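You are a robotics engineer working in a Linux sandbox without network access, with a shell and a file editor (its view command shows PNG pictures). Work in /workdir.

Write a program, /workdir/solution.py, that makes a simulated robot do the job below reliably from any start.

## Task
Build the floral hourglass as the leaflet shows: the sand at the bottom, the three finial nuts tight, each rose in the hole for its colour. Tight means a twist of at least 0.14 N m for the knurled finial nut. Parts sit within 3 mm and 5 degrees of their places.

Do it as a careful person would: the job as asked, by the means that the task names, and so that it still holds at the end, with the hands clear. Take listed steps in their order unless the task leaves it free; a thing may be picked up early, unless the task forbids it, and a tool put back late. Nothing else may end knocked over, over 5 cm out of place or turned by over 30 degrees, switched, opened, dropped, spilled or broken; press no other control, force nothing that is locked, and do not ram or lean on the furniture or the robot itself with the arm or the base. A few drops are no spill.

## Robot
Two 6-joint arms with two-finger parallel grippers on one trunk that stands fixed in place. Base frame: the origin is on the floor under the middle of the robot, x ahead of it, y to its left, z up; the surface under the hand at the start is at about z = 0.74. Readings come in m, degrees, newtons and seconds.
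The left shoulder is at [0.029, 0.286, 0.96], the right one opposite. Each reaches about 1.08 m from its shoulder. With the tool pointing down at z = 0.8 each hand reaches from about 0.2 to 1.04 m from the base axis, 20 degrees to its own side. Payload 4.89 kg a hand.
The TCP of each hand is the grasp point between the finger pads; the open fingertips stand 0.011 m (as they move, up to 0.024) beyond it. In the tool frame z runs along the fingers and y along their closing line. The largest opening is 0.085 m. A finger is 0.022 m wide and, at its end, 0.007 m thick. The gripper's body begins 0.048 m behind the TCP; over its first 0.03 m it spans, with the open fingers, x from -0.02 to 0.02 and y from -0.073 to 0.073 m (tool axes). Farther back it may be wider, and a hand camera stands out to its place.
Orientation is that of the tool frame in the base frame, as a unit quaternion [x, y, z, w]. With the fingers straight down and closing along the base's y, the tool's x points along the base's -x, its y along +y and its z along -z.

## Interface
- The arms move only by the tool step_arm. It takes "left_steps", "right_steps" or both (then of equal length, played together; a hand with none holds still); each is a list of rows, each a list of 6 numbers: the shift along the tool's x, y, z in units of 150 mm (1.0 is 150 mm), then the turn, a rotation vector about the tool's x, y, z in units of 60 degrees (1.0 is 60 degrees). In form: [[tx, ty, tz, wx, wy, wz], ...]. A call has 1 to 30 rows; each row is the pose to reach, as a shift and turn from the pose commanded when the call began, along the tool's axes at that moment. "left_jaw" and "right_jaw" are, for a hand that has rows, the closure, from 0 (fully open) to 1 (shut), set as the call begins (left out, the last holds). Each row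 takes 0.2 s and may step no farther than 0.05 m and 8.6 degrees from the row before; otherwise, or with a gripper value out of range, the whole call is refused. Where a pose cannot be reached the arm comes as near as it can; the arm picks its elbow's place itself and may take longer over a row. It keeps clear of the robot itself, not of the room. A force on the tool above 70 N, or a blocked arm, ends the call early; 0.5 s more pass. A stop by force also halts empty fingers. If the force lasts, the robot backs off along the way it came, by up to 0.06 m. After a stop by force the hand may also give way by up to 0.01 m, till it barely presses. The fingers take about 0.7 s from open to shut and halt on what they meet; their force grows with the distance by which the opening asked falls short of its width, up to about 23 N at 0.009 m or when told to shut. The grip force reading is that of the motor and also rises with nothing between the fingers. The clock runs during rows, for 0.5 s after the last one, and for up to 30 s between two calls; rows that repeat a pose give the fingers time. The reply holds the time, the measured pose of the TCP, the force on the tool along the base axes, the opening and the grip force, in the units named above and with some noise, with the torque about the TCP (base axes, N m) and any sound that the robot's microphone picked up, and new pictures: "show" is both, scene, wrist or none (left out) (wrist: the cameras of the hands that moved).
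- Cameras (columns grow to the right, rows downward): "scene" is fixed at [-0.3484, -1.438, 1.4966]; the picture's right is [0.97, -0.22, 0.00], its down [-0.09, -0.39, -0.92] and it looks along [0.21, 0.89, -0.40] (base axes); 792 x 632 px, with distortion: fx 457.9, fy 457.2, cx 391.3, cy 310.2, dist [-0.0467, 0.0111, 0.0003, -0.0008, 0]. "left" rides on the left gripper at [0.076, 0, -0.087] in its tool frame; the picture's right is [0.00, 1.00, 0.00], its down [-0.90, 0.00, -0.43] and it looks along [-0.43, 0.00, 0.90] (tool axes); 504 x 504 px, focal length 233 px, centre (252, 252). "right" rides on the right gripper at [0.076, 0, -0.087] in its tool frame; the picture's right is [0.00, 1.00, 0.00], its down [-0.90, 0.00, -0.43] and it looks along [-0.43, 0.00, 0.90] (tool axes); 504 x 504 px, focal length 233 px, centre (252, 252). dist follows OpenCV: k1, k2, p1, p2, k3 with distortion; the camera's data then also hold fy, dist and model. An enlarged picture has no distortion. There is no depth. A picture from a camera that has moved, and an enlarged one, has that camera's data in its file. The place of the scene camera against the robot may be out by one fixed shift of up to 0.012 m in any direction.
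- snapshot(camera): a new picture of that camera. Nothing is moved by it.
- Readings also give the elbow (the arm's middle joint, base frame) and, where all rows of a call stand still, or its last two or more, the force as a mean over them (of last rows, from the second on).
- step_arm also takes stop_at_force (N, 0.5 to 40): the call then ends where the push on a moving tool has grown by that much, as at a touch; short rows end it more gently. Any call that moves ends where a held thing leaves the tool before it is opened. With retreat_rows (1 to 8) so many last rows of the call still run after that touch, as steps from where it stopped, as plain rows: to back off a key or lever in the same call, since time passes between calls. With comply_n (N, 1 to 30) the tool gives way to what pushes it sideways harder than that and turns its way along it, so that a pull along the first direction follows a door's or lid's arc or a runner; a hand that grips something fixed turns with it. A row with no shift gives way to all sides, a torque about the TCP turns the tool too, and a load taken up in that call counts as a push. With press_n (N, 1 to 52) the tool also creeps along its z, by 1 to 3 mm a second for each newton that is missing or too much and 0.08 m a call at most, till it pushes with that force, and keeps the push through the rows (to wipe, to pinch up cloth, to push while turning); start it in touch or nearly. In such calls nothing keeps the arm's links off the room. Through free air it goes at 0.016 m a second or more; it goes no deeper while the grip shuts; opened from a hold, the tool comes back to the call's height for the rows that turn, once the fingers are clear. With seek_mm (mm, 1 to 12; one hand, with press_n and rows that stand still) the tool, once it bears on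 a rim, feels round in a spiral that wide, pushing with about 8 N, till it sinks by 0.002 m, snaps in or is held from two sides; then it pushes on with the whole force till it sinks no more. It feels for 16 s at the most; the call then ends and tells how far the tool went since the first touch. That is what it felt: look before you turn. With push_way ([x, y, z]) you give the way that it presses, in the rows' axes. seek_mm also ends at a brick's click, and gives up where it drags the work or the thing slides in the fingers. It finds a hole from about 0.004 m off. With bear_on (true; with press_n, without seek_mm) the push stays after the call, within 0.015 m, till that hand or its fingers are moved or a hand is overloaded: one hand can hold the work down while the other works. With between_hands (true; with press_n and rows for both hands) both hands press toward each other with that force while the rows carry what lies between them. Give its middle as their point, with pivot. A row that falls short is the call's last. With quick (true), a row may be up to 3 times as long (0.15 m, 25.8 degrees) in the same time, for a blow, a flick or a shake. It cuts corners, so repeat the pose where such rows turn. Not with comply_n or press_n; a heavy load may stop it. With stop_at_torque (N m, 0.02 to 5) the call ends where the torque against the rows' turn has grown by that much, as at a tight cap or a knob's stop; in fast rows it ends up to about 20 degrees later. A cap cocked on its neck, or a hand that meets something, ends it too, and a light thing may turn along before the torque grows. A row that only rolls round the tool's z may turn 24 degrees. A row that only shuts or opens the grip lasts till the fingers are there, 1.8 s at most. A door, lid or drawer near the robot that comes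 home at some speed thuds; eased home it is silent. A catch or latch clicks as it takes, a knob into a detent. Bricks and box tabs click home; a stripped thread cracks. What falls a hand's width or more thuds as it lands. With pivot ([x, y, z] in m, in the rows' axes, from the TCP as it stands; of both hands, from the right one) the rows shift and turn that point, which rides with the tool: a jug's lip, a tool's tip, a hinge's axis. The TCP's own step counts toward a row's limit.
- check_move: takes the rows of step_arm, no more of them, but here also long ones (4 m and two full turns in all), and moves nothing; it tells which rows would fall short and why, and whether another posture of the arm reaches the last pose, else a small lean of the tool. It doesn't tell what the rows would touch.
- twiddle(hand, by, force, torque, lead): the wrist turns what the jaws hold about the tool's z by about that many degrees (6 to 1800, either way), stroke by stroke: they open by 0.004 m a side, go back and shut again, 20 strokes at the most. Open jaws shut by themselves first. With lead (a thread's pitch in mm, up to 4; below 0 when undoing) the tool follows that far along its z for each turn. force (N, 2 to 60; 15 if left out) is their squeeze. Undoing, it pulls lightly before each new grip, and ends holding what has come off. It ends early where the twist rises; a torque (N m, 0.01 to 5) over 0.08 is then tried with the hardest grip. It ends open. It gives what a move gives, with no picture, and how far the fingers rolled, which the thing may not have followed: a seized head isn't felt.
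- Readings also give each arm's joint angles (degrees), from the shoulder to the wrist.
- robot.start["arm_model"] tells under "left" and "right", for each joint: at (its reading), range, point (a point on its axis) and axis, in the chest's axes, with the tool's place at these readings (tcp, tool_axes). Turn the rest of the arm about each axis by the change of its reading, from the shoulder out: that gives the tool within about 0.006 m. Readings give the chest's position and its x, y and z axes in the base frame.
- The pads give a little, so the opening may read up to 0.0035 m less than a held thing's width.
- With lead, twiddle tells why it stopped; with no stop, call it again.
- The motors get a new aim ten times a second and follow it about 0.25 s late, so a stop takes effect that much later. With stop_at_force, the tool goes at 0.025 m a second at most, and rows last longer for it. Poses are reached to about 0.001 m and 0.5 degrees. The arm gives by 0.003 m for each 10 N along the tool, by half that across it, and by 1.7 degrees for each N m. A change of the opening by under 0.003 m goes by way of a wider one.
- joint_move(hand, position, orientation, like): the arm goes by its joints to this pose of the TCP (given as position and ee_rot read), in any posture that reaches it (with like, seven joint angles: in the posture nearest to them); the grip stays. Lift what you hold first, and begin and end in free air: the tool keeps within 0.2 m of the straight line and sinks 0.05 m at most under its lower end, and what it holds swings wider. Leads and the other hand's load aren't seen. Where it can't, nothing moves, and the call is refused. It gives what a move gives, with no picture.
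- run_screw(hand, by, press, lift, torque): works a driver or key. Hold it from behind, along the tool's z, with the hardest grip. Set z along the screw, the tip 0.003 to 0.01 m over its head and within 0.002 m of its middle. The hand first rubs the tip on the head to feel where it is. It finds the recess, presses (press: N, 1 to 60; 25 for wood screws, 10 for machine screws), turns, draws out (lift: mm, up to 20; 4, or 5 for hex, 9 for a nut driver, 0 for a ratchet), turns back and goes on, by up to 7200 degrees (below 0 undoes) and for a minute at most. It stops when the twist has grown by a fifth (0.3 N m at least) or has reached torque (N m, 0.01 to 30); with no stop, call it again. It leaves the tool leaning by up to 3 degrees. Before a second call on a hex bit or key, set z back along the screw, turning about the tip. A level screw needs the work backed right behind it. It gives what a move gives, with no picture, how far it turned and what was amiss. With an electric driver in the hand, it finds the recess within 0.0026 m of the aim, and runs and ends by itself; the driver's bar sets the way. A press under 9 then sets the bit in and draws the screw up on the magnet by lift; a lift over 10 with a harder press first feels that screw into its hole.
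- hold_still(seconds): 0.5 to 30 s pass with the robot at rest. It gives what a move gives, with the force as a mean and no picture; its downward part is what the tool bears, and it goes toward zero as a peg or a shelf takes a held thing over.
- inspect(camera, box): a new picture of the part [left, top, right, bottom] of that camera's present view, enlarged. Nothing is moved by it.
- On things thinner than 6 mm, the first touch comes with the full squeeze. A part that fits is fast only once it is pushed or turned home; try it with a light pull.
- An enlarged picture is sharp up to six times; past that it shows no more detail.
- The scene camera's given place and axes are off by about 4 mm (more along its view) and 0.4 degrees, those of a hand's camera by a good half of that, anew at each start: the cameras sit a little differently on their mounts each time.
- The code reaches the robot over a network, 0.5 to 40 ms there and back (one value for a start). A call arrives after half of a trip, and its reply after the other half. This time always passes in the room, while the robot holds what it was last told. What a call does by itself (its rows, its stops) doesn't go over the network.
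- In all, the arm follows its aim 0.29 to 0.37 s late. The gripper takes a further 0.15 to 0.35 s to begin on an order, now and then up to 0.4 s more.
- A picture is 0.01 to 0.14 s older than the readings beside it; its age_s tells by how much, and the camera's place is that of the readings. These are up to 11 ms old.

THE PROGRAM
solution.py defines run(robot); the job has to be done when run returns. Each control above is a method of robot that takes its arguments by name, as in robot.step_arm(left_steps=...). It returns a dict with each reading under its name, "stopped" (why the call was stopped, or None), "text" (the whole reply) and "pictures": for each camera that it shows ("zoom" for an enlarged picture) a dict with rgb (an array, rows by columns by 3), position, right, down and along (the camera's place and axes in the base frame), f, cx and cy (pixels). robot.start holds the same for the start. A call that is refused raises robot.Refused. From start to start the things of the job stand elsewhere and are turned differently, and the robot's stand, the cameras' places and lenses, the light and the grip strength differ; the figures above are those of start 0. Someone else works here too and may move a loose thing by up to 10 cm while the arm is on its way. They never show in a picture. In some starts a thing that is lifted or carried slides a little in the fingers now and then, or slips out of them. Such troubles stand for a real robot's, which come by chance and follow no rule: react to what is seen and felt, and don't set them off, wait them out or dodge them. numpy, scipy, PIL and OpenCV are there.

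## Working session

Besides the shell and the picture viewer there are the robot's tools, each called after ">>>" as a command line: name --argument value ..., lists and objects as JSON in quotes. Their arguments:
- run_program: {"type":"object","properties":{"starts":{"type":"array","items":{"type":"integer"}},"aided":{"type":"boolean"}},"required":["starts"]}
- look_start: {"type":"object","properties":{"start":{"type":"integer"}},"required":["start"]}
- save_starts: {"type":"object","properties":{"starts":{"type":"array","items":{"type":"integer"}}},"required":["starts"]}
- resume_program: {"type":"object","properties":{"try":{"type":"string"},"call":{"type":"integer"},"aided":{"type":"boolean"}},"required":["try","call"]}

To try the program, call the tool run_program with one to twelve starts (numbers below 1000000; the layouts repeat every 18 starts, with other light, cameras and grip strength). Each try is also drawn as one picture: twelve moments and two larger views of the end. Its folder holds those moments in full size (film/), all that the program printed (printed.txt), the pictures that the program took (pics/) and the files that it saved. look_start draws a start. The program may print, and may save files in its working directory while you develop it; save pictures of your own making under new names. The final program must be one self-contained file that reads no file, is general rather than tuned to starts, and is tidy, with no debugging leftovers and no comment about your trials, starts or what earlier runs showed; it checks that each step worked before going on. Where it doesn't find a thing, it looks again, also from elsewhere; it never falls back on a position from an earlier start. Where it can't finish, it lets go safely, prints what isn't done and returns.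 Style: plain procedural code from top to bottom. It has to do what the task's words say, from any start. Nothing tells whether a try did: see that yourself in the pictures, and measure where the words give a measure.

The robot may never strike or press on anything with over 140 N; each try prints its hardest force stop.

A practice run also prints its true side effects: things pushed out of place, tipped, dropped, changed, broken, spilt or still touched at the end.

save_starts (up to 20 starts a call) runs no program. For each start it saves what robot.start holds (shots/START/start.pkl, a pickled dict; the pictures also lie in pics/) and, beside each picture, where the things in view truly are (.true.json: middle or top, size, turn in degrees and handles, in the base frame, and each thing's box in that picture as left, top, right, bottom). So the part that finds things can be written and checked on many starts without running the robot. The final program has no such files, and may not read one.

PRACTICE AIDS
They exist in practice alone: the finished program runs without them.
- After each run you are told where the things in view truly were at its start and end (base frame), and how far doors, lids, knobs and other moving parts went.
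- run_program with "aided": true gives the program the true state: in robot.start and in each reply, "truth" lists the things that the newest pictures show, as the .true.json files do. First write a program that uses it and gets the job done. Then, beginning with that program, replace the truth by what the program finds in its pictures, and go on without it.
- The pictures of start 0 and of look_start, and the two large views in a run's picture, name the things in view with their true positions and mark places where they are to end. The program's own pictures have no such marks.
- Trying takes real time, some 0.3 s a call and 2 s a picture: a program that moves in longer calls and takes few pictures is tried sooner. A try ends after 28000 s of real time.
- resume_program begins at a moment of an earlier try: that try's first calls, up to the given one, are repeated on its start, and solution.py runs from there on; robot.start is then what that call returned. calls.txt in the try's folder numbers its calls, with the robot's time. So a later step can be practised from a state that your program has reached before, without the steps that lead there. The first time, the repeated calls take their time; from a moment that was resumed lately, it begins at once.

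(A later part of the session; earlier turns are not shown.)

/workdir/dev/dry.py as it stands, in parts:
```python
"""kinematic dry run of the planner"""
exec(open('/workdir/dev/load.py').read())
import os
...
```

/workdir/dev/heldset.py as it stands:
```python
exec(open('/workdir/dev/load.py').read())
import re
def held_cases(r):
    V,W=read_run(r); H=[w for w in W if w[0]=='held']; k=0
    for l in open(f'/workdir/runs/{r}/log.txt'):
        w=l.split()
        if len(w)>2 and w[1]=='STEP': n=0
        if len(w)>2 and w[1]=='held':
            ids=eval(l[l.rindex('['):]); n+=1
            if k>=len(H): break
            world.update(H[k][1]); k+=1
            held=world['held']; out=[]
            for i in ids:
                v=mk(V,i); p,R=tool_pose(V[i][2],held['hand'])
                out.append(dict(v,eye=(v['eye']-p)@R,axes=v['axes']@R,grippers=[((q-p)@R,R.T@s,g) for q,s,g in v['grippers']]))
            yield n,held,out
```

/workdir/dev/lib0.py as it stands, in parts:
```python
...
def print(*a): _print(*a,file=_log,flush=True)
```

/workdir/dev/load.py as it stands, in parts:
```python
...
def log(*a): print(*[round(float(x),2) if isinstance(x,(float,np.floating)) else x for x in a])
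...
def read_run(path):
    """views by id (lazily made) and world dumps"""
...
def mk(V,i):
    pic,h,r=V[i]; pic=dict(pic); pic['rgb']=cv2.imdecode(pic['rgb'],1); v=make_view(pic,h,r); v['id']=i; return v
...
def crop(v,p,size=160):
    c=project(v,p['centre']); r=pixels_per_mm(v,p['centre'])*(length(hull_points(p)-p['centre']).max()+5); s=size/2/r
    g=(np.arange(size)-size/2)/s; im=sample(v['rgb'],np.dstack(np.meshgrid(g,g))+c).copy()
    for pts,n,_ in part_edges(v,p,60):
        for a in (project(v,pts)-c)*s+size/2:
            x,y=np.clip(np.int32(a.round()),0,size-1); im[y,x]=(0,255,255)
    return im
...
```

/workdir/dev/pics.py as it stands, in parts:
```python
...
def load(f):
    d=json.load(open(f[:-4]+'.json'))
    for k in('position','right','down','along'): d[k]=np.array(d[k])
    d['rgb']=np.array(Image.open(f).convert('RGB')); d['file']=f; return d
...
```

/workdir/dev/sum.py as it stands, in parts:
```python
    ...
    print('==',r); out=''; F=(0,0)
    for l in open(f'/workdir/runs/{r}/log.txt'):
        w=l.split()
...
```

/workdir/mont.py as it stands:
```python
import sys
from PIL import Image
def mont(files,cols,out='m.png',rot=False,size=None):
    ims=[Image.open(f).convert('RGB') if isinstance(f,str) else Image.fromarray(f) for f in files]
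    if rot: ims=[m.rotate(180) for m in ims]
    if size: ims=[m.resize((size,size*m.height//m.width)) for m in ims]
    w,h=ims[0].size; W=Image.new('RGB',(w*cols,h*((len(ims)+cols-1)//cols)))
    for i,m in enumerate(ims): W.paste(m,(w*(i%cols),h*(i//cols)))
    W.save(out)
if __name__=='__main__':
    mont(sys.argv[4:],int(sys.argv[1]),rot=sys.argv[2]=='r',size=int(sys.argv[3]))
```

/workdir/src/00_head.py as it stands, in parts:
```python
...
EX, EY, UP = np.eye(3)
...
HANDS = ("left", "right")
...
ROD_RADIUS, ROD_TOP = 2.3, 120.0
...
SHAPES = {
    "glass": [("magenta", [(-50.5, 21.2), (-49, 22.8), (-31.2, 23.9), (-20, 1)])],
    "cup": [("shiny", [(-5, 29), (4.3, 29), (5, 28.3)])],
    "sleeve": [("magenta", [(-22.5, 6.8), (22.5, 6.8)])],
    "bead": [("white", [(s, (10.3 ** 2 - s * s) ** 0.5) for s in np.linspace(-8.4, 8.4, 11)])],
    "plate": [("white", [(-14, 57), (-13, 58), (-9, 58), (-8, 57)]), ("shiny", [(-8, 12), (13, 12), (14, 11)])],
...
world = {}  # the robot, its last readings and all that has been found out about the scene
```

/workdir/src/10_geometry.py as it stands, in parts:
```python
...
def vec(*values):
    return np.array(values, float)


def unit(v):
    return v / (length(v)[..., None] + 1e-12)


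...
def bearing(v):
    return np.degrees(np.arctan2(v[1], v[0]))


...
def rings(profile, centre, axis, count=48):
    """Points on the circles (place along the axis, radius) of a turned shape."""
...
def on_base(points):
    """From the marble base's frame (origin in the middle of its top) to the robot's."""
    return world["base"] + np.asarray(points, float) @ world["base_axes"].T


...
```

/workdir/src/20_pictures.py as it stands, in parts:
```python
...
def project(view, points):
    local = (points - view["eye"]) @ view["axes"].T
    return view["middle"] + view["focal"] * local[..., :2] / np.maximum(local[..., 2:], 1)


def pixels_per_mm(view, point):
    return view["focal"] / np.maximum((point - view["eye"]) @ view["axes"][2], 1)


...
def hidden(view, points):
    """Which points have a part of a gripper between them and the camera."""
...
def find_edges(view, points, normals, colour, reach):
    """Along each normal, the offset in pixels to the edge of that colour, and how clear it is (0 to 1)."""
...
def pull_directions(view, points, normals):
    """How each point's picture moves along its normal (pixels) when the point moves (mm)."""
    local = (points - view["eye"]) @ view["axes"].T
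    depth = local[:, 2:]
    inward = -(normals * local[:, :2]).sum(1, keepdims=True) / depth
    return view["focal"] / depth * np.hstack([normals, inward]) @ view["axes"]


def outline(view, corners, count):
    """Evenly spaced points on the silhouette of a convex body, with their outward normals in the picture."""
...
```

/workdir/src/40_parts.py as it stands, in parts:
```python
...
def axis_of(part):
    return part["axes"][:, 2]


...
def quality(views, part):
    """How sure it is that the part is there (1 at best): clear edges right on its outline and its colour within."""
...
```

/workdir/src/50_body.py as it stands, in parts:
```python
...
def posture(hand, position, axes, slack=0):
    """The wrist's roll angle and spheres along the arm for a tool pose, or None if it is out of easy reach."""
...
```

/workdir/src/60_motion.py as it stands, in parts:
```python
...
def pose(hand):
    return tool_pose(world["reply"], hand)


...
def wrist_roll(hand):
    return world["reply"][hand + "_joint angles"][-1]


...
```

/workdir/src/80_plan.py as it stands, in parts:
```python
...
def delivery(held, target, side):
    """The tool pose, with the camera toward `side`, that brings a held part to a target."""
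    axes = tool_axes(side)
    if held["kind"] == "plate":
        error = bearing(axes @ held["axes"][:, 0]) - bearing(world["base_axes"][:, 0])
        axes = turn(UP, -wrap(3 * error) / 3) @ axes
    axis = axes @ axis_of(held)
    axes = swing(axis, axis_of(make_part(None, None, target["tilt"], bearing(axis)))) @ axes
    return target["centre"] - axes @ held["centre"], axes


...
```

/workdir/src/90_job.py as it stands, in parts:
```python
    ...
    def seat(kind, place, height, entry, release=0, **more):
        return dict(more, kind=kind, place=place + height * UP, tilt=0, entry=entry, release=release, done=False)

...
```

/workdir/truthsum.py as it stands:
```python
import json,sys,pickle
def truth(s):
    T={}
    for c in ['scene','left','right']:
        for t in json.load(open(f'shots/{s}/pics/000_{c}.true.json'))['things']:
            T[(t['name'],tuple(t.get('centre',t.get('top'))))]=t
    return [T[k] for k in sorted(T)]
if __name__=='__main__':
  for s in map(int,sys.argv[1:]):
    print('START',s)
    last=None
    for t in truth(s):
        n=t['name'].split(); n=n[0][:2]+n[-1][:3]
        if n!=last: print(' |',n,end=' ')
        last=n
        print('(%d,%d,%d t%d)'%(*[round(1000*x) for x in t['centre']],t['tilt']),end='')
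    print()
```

```bash
cd /workdir; for s in 10 8 2 12 14 15 16 17; do python3 dev/sum.py 016_start$s | grep "==\|SETB\|SEAR\|ASID\|GIVE\|NO:\|Trac\|end\|F.*h.*b"; done | cut -c1-330
```

```text
== 016_start10
 452 sleev [t90 .82 l-13] h807 b9 SETB:e sleeve as it is held [t0 .91 l-1] h788 b9 . F-0 s68 
 573 nut [t0 .89 r-2] h775 b9 F10 th0.3 h778 b9 F9 th0.09 F9 th0.28 F10 F6 th6.29/3/2/2/1/0 tw-0.2:298! s77 F7@491
1136 cream [t65 .87 r-11S] [t65 .85 r-3] h785 b9 . F1 s13 SEAR: b8 
1223 pink [t180 .80 r-13S] [t65 .82 r-3] h636 b9 . . h346 b9 . . . . F18 . . . h346 b9 F18 . . . . F18(-2,-1) . F20 . . F20 F20 . . SETB:nk rose does not go in [t65 .91 r-3] h346 b9 . . h347 b9 . . . . F18 . . h636 b9 . . . . F19 F19 . . F20 F20 F20 F20 SETB:nk rose does not go in [t65 .91 r-3] h746 b9 F19 h736 b9 F16 F0 s98 
1649 orang [t66 .89 r-6] h368 b9 F17 F0 s88 F2@1104 end 1696.4       e [-1.1
== 016_start8
 316 bead [t0 .92 l-1] h787 b9 F76 h788 b9 . . s07 
 377 bead [t0 .80 l-1] h(0,-1,-0|6)64 b9 F76 h74 b9 F77 . . s76 
 446 sleev [t0 .90 l-1] h886 b9 F59 h887 b9 . F0 s58 
 503 sleev [t0 .88 l-1] h773 b9 F59 h776 b9 F59 . F0 s67 
 574 sleev [t90 .89 l-12S] [t0 .91 l-1] h885 b9 F59 h867 b9 F59 . F1 s48 
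 713 nut [t0 .92 r-2] h768 b9 F8 th0.6 h777 b9 F5 th6.16/4/2/2/2/1 tw0.7:1! s77 F7@575
 864 nut [t0 .91 r-8S] SETB:fingers missed the nut [t0 .89 r-2] h858 b9 F5 th6.18/3/2/1/-0 tw-1.6:360 tw-1.9:162! s78 
1033 nut [t0 .00 SETB:ut is not where it was SEAR: b8 [t0 .93 l-3] h877 b9 F9 th0.16 NO:-0. -1.] [ 0.  0. -1.] SETB:r way for the left arm NO:-0. -1.] [-0.  0. -1.] SETB:r way for the left arm NO:-0. -1.] [-0.  0. -1.] SETB:r way for the left arm NO:-0. -1.] [-0.  0. -1.] SETB:r way for the left arm NO:-0. -1.] [-0.  0. -1.] SET
== 016_start2
 260 sleev [t0 .87 l-1] h887 b9 F121 h786 b9 . F79(-4,4) . s65 
 405 bead [t0 .87 l-2] h84 b9 F77 h82 b9 F77 F77 F77 F77 h85 b9 F76 F77 . F67(3,3) F67 . s75 
 596 sleev [t0 .84 l-1] h687 b9 F58 h786 b9 . F-1 s58 
1358 orang [t180 .81 r-13S] [t64 .90 r-2] h858 b9(0.3,-0.3,0.2) . F0 s88 F1@856 end 1435.6       e [ 4. 
== 016_start12
 240 sleev [t0 .90 l-1] h884 b9 F121 h886 b9 . . s04 
 463 sleev [t0 .89 l-1] h664 b9 F60(-1,2) F59 h874 b9 F59 F60(-2,-1) F51 F1 s58 
 885 nut [t0 .85 r-3] h745 b9 F5 th1.34 SETB:the nut slipped out SEAR: b8 SEAR: b8 SEAR: b9 SEAR: b8 GIVE:ost recent call last): F4@574 end 1069.2       e [-0.8
== 016_start14
 226 sleev [t0 .88 l-1] h787 b9 F121 h787 b9 F121 F121(0,2) . s75 
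 370 bead [t0 .92 l-1] h84 b9 F76 h84 b9 F76 . . s75 
 501 sleev [t0 .89 l-1] h787 b9 F59 h887 b9 . F0 s58 
 601 nut [t0 .89 r-2] h768 b9 F8 th0.45 h768 b9 F5 th2.95/3/3/2/2/0 tw0.3:161! s87 
1185 orang [t65 .88 r-4] h898 b9(-0.3,0.3,0.2) . F-1 s88 F1@754 end 1228.6       e [-0.4
== 016_start15
 203 sleev [t0 .89 l-1] h884 b9 F121 h884 b9 . . s68 
 855 nut [t0 .87 r-4] h718 b9 F8 th0.61 h739 b9 F8 th0.28 F10 th0.54 F5 th6.46/2/2/2/-0 tw-1.2:360 tw-1.6:161! s89 
1284 orang [t64 .87 r-3] h899 b9 F16 F-0 s88 F1@784 end 1331.2       e [ 3. 
== 016_start16
 188 sleev [t0 .88 l-1] h876 b9 F121 h876 b9 F121 F121 F121 . . s68 
 274 sleev [t0 .89 l-1] h877 b9 F121 h677 b9 F120 F121(2,-2) F122 F121 F120(2,-2) F66 . s75 
 446 bead [t0 .90 r-4] h002 b9 F77 h002 b9 F77 F76 F76 F77 h002 b9 F76 . . s40 SEAR: b8 
 673 sleev [t90 .72 l-14S] [t0 .88 l-1] h777 b9 F59 h687 b9 F60(2,-0) F30(6,0) F0 s68 
 768 plate [t0 .90 l-1] h76 b9 F15 h76 b9 . F-0 s77 
1390 orang [t62 .85 r-4] h778 b9 . F-0 s88 F1@921 end 1439.0       e [ 1.7
== 016_start17
 220 sleev [t0 .91 l-1] h787 b9 F121 h577 b9 . F81(4,-4) . s65 
 320 bead [t0 .89 r-1] h11 b9 F75 h10 b9 . . s37 
 702 nut [t0 .92 r-2] h777 b9 F5 th1.48 SETB:the nut slipped out SEAR: b8(-0.8,0.2,0.0) [t121 .65 r-16S] [t95 .62 r-12S] [t0 .93 r-2] h767 b9 F10 th-0.28 h647 b9 F11 F11(2,-0) F11(2,-0) F11 F11 F11 h737 b9 F12 F13(2,0) F13 F13 F12 F13 F12(-1,-1) F12(-1,-2) F12 F12 F13 F12 SETB:the nut does not go in [t0 .93 r-2] h767 b9 F9 th-1.
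```

```bash
cd /workdir && grep -n -B12 -m1 "NO ROUTE" runs/016_start8/log.txt | grep -v " e \[" | sed 's/  */ /g' | cut -c1-150; cat > dev/entries.py <<'E'
exec(open('/workdir/dev/load.py').read())
import re
def entries(r):
    V,W=read_run(r); H=[w for w in W if w[0]=='held']; k=0; out=[]; pos=None; first=False
    for l in open(f'/workdir/runs/{r}/log.txt'):
        w=l.split()
        if len(w)<3: continue
        if w[1]=='held':
            world.update(H[k][1]); world['reply']=H[k][2]; k+=1
            held=world['held']; seat=next(s for s in world['seats'] if not s['done']); R=pose(held['hand'])[1]
            side=min(np.arange(0,360,15)+bearing(world['base_axes'][:,0]),key=lambda s:np.abs(delivery(held,seat,s)[1]-R).sum())
            P,A=delivery(held,seat,side)
        elif w[1]=='.':
            pos=np.array([float(x) for x in l.split('} [')[1].split(']')[0].split()])
            if "'stop_at_force': 3.5" in l: first=True
            else: before=pos
        elif w[1]=='slide' and first:
            first=False; ok=w[2]=='True' or float(w[3])<seat['entry']-(0 if held['kind']=='nut' else 1.5)
            out.append((held['kind'],held['hand'],ok,(before-P)[:2],(pos-P)[:2],A,world['seats'].index(seat) if 0 else [i for i,s in enumerate(world['seats']) if s is seat][0]))
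    return out
if __name__=='__main__':
    ims=[]
    for r in sys.argv[1:]:
        E=entries(r); row=[]
        for frame in (0,1):
            im=np.full((180,180,3),255,np.uint8); cv2.circle(im,(90,90),30,(200,200,200),1); cv2.rectangle(im,(0,0),(179,179),(0,0,0),1)
            for kind,hand,ok,b,a,A,i in E:
                if kind in('sleeve','bead') and hand=='left':
                    p=(a+b)/2
                    if frame: p=(vec(*p,0)@A)[:2]
                    cv2.circle(im,tuple(np.int32(90+30*p)),3 if kind=='sleeve' else 2,(0,150,0) if ok else (255,0,0),-1)
            row.append(im)
        ims.append(np.vstack(row))
    from PIL import Image
    Image.fromarray(np.hstack(ims)).save('/workdir/m.png')
E
python3 dev/entries.py 016_start{10,8,2,12,14,15,16,17}
```

```text
1537-1103.2 . 711 l 2 {'stop_at_torque': 0.1} [554.6 -86.6 923.5] F [-0.1, -0.7, -1.0] Tz 0.02 gap 22.0 j7 111.1 
1539-1104.6 . 712 l 4 {} [554.8 -86.8 925.4] F [-0.2, 0.2, -0.1] Tz -0.02 gap 22.0 j7 111.2 
1541-1105.7 thread 0.16 1.9
1542-1106.5 . 714 l 1 {} [554.8 -86.8 925.4] F [-0.1, -1.0, -0.7] Tz 0.05 gap 22.0 j7 111.2 
1544-1107.3 . 715 l 1 {} [554.7 -87.6 929. ] F [-0.8, 1.1, -0.2] Tz 0.03 gap 22.0 j7 111.3 
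1546-1108.5 . 716 l 11 {} [554.8 -86.7 927.8] F [0.9, -1.1, -0.2] Tz 0.02 gap 22.0 j7 175.1 
1548:1108.5 NO ROUTE [554.8 -86.7 927.8] [555.9 -86.9 946.6] [-99.0, np.float64(22.194203567504882)] [ 0. -0. -1.] [ 0. 0. -1.]
```

View /workdir/m.png

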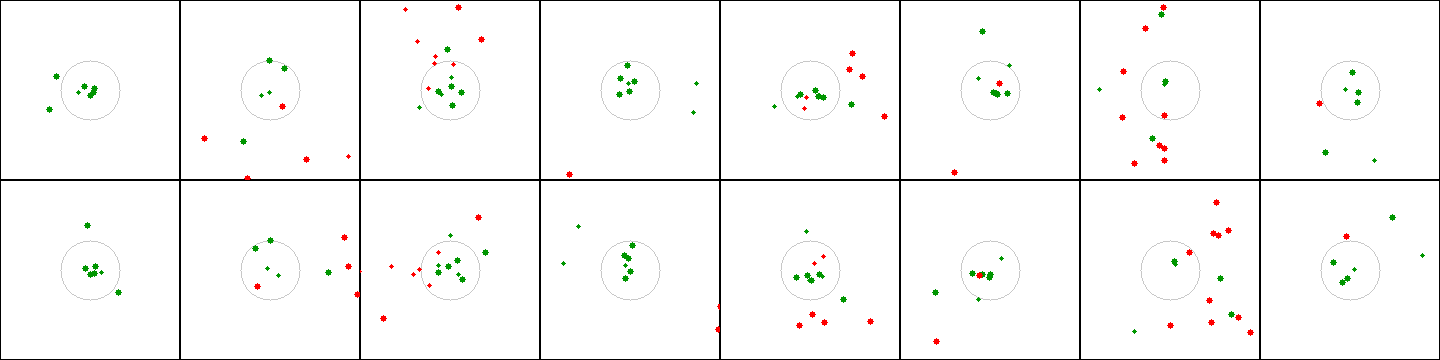

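```bash
cd /workdir && awk '$1>215 && $1<262' runs/016_start16/log.txt | grep -v " v \|route" | sed 's/  */ /g; s/Tz.*j7//; s/stopped in row/SIR/' | cut -c1-95 | awk '/ e \[/{printf " %s\n", substr($0,index($0," e "));next}{printf "%s%s",$0,(/ \. /?"":"\n")}' | head -42;  grep -B22 -m1 "NO ROUTE" runs/016_start8/log.txt | grep " \. " | head -5 | sed 's/  */ /g' | cut -c1-150
```

```text
 217.5 . 159 l 10 {} [656.5 -12.1 971.2] F [0.7, 0.4, -1.0]  -34.7   e [-0.6 -0.3 -0.3] 4
 217.5 held [(array([ 1. , 0.4, -1.1]), np.float64(0.4), [0.83, 0.73, 0.62]), (array([ 1. , 0.4
 217.5 follow [-0.1 -0.1] 0.11 0.93 [71, 72]
 217.5 deliver -0.79 300.03
 223.4 . 164 l 24 {} [653.1 -10.4 967.1] F [-0.2, -0.4, 0.4]  145.0   e [-1.1 -0.1 -0.3] 4
 224.7 . 165 l 3 {} [653.5 -10.2 950.5] F [0.0, 0.1, 1.0]  145.0   e [-0.7 0.1 0.1] 4
 227.3 . 167 l 9 {'stop_at_force': 3.5} [654.3 -10.4 946.6] F [1.8, -0.2, 0.0]  145.0 SIR 6 (le  e [ 0.1 -0.1 5.2] 4
 227.3 slide False 121.23 entry 120.0
 228.3 push [ 0.7 -0.1 -0. ]
 229.2 . 169 l 1 {} [654. -9.3 953.2] F [0.4, 0.7, 0.4]  144.9   e [-0.3 1.1 0. ] 1
 232.3 . 170 l 12 {} [655.5 -9. 970.8] F [-0.3, 0.0, -0.1]  85.0   e [-0.7 0.6 0.4] 1
 235.0 . 172 l 10 {} [654.1 -10.9 970.3] F [0.0, 0.3, 0.5]  145.2   e [-0.1 -0.6 -0.1] 2
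 235.0 held [(array([-1. , 1.5, -0. ]), np.float64(0.0), [0.83, 0.78, 0.62]), (array([-1. , 1.5
 235.0 follow [0.1 0. ] 0.05 0.95 [76, 77]
 235.0 deliver -1.03 120.03
 240.8 . 177 l 24 {} [655.2 -11.6 967.5] F [-0.1, 0.0, -0.3]  -34.3   e [-0.4 1.4 0.1] 3
 242.1 . 178 l 3 {} [655.8 -12.9 950.3] F [0.4, 0.8, 0.2]  -34.2   e [ 0.2 0.1 -0.1] 4
 244.8 . 180 l 8 {'stop_at_force': 3.5} [655.7 -13.3 946.3] F [2.1, -0.1, -0.4]  -34.1 SIR 6 (l  e [ 0.1 -0.3 4.9] 4
 244.8 slide False 120.94 entry 120.0
 245.8 push [0.6 0. 0. ]
 246.7 . 182 l 1 {} [655.4 -12.3 953.2] F [-0.7, -0.6, -0.5]  -34.2   e [-0.3 1. 0.5] 1
 247.7 . 183 l 2 {} [654.5 -11.3 951.1] F [-0.2, 0.8, -0.6]  -34.2   e [-0.5 1.1 0.7] 1
 249.2 . 184 l 4 {} [655.2 -11.4 951. ] F [0.0, -0.2, -0.6]  -34.3   e [0.2 1. 0.6] 2
 250.7 . 185 l 4 {} [654.9 -12.3 950.9] F [-0.4, 0.2, 0.1]  -34.2   e [-0.1 0.1 0.5] 3
 253.3 . 187 l 9 {'stop_at_force': 3.5} [655.4 -12.5 946.8] F [-0.5, 0.0, 0.0]  -34.2 SIR 6 (le  e [ 0.4 -0.1 5.4] 4
 253.3 slide False 121.44 entry 120.0
 254.3 push [0.1 0.1 0. ]
 255.2 . 189 l 1 {} [655.2 -13.5 952.9] F [0.4, 0.0, 0.2]  -34.1   e [-0.2 -1. -0.4] 1
 256.3 . 190 l 2 {} [655.4 -14.6 949.9] F [0.3, 0.1, 0.6]  -33.9   e [-0.2 -0.8 -0.5] 1
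 257.8 . 191 l 4 {} [655.2 -13.6 950.9] F [-0.2, 0.6, 0.5]  -34.0   e [-0.4 0.2 0.5] 2
 260.5 . 193 l 9 {'stop_at_force': 3.5} [655.8 -13.8 946.2] F [-0.4, 0.7, -0.8]  -33.9 SIR 6 (l  e [ 0.2 -0. 4.8] 3
 260.5 slide False 120.86 entry 120.0
 261.5 push [ 0.3 -0.3 -0. ]
1097.7 . 706 l 2 {} [554.4 -87. 944.5] F [0.5, -0.6, 0.2] Tz 0.0 gap 22.0 j7 139.4 
1099.0 . 707 l 3 {} [555.9 -87.3 928.2] F [0.5, 0.7, 0.3] Tz 0.01 gap 22.0 j7 139.4 
1101.4 . 709 l 9 {'stop_at_force': 3.5} [554.6 -87.8 923.4] F [-0.2, 0.8, 0.0] Tz 0.01 gap 22.0 j7 139.5 stopped in row 4 (left hand): the force on th
1102.2 . 710 l 1 {} [554.5 -87.8 923.4] F [1.2, 0.7, 1.3] Tz -0.01 gap 22.0 j7 139.5 
1103.2 . 711 l 2 {'stop_at_torque': 0.1} [554.6 -86.6 923.5] F [-0.1, -0.7, -1.0] Tz 0.02 gap 22.0 j7 111.1 
```

```bash
cd /workdir && cat > /tmp/r.py <<'E'
exec(open('/workdir/dev/heldset.py').read())
V,W=read_run('016_start16')
for w in [w for w in W if w[0]=='held'][2:26:6]:
    world.update(w[1]); world['reply']=w[2]; print([(round(posture(h,*pose(h),12)[0]),wrist_roll(h)) for h in HANDS])
# rod top offsets seen in held views
SHAPES['rod']=[('warm',[(-6,2.0),(-0.5,2.0),(0,1.6)])]
import collections
for r in ('016_start16','016_start2','016_start14','016_start8'):
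    V,W=read_run(r); H=[w for w in W if w[0]=='held']; k=0; S=collections.defaultdict(list)
    for l in open(f'/workdir/runs/{r}/log.txt'):
        w=l.split()
        if len(w)>2 and w[1]=='held':
            world.update(H[k][1]); world['reply']=H[k][2]; k+=1; ids=eval(l[l.rindex('['):])
            held=world['held']; seat=next(s for s in world['seats'] if not s['done'])
            if not seat.get('on_rod'): continue
            for i in ids[-2:]:
                v=mk(V,i); top=on_base(vec(*seat['place'][:2],ROD_TOP))
                pts,n=outline(v,rings([(-5.5,2.0),(-1,2.0)],top,UP),40)
                d=unit(project(v,top+UP)-project(v,top)); side=vec(-d[1],d[0]); s=pixels_per_mm(v,top)
                o,c=find_edges(v,pts,n,'warm',int(2*s)); a=n@side
                A=(a>.9)&(c>.3); B=(a<-.9)&(c>.3)
                if A.sum()>1 and B.sum()>1 and not hidden(v,pts).any():
                    lat=unit(pull_directions(v,top[None],side[None])[0]); wid=(np.median(o[A])+np.median(o[B]))/s
                    if abs(wid)<.8: S[(held['hand'][0],v['hand'][0])].append((np.median(o[A])-np.median(o[B]))/2/s)
    print(r,{k:np.round(x,1).tolist() for k,x in S.items()})
E
python3 /tmp/r.py
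```

```text
[(58, -57.8), (20, 19.5)]
[(-145, 145.0), (-73, -73.6)]
[(-90, 90.4), (-74, -73.9)]
[(57, -57.5), (-132, -132.3)]
016_start16 {('r', 'l'): [0.0, -0.1, -0.1, 0.0, 0.2, -0.2, -0.2], ('r', 'r'): [-0.0, 0.1, 0.3], ('l', 'r'): [0.1, 0.1, -0.3, -0.2, -0.0, -0.2, 0.0, -0.8], ('l', 'l'): [-0.1, -0.1, -0.1, -0.0]}
016_start2 {('l', 'r'): [0.0, -0.1, 0.0, -0.0, 0.1, -0.1, -0.0, 0.1, 0.0, 0.1], ('l', 'l'): [-0.2, 0.2, 0.2, -0.3, -0.1, 0.0, 0.1, 0.1], ('r', 'l'): [0.4, 0.2, -0.0], ('r', 'r'): [0.3, 0.5]}
016_start14 {('l', 'r'): [0.1, 0.1, -0.1, 0.1, 0.2, -0.0, -0.1, 0.2, 0.1, 0.1], ('l', 'l'): [0.0, -0.0, -0.3, -0.0, 0.0, -0.1, -0.0, -0.1], ('r', 'l'): [0.3, 0.3, -0.2, 0.0], ('r', 'r'): [0.6, 0.5]}
016_start8 {('l', 'r'): [-0.1, 0.1, -0.3, 0.0, 0.1, 0.2, -0.0, -0.0, -0.0, 0.1, 0.1, 0.0, 0.0], ('l', 'l'): [-0.2, -0.3, -0.3, 0.1, -0.1, -0.3, 0.2, -0.2, -0.4, -0.3], ('r', 'l'): [-0.0, -0.0, -0.1], ('r', 'r'): [0.7, 0.6, 0.5]}
```

```bash
cd /workdir && cat > dev/hv.py <<'E'
"""hv.py run:time ... -> crops of the first held measurement after that time"""
exec(open('/workdir/dev/heldset.py').read())
ims=[]
for a in sys.argv[1:]:
    r,t=a.split(':')
    l=next(l for l in open(f'/workdir/runs/{r}/log.txt') if ' held [' in l and float(l.split()[0])>float(t)); i=eval(l[l.rindex('['):])[0]
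    for n,held,views in held_cases(r):
        if views[0]['id']==i:
            print(held['centre'],axis_of(held),held['width'],[round(quality([v],held),2) for v in views])
            ims.append(np.vstack([crop(v,held,220) for v in ([views[0]]+views)[-3:]])); break
from PIL import Image
Image.fromarray(np.hstack(ims)).save('/workdir/m.png')
E
python3 dev/hv.py 016_start10:1223 016_start10:1330 016_start16:446 016_start17:320 016_start2:405 016_start15:855; awk '$1>1290 && $1<1330' runs/016_start10/log.txt | grep "slide\|force': [36]" | sed 's/  */ /g' | cut -c1-130 | head -4; grep "seated" runs/016_start10/log.txt | sed -n 18p | cut -c1-150
```

```text
[10.67  0.11 18.7 ] [-0.83 -0.05 -0.56] 39.1 [0.64, 0.37, 0.64]
[11.04  0.21 18.91] [-0.84 -0.05 -0.54] 39.1 [0.34, 0.44, 0.64]
[ 7.09 -1.34 18.97] [-0.27 -0.   -0.96] 20.5 [0.0, 0.0, 0.13]
[ 0.06 -0.99 18.74] [-0.    0.01 -1.  ] 20.1 [0.06, 0.07]
[-0.86  0.23 17.46] [ 0.04 -0.   -1.  ] 20.2 [0.84, 0.47]
[-0.19 -0.24 15.08] [ 0. -0. -1.] 21.5 [0.77, 0.16, 0.87]
1300.3 . 810 r 9 {'stop_at_force': 3.5} [ 440. -137.7 812.2] F [-1.6, 1.2, 0.1] Tz 0.02 gap 39.1 j7 5.1 
1300.3 slide True 16.2 entry 20
1303.0 . 811 r 14 {'stop_at_force': 6.5} [ 440. -137.7 797.6] F [0.3, 0.5, 0.5] Tz 0.01 gap 39.1 j7 5.1 
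1303.0 slide True 1.61 entry 20
1200.8   seated [(array([ 0.4, -0.9,  1. ]), 0.19), (array([-0.2,  0.4,  0.7]), 0.33)] [231, 232]
```

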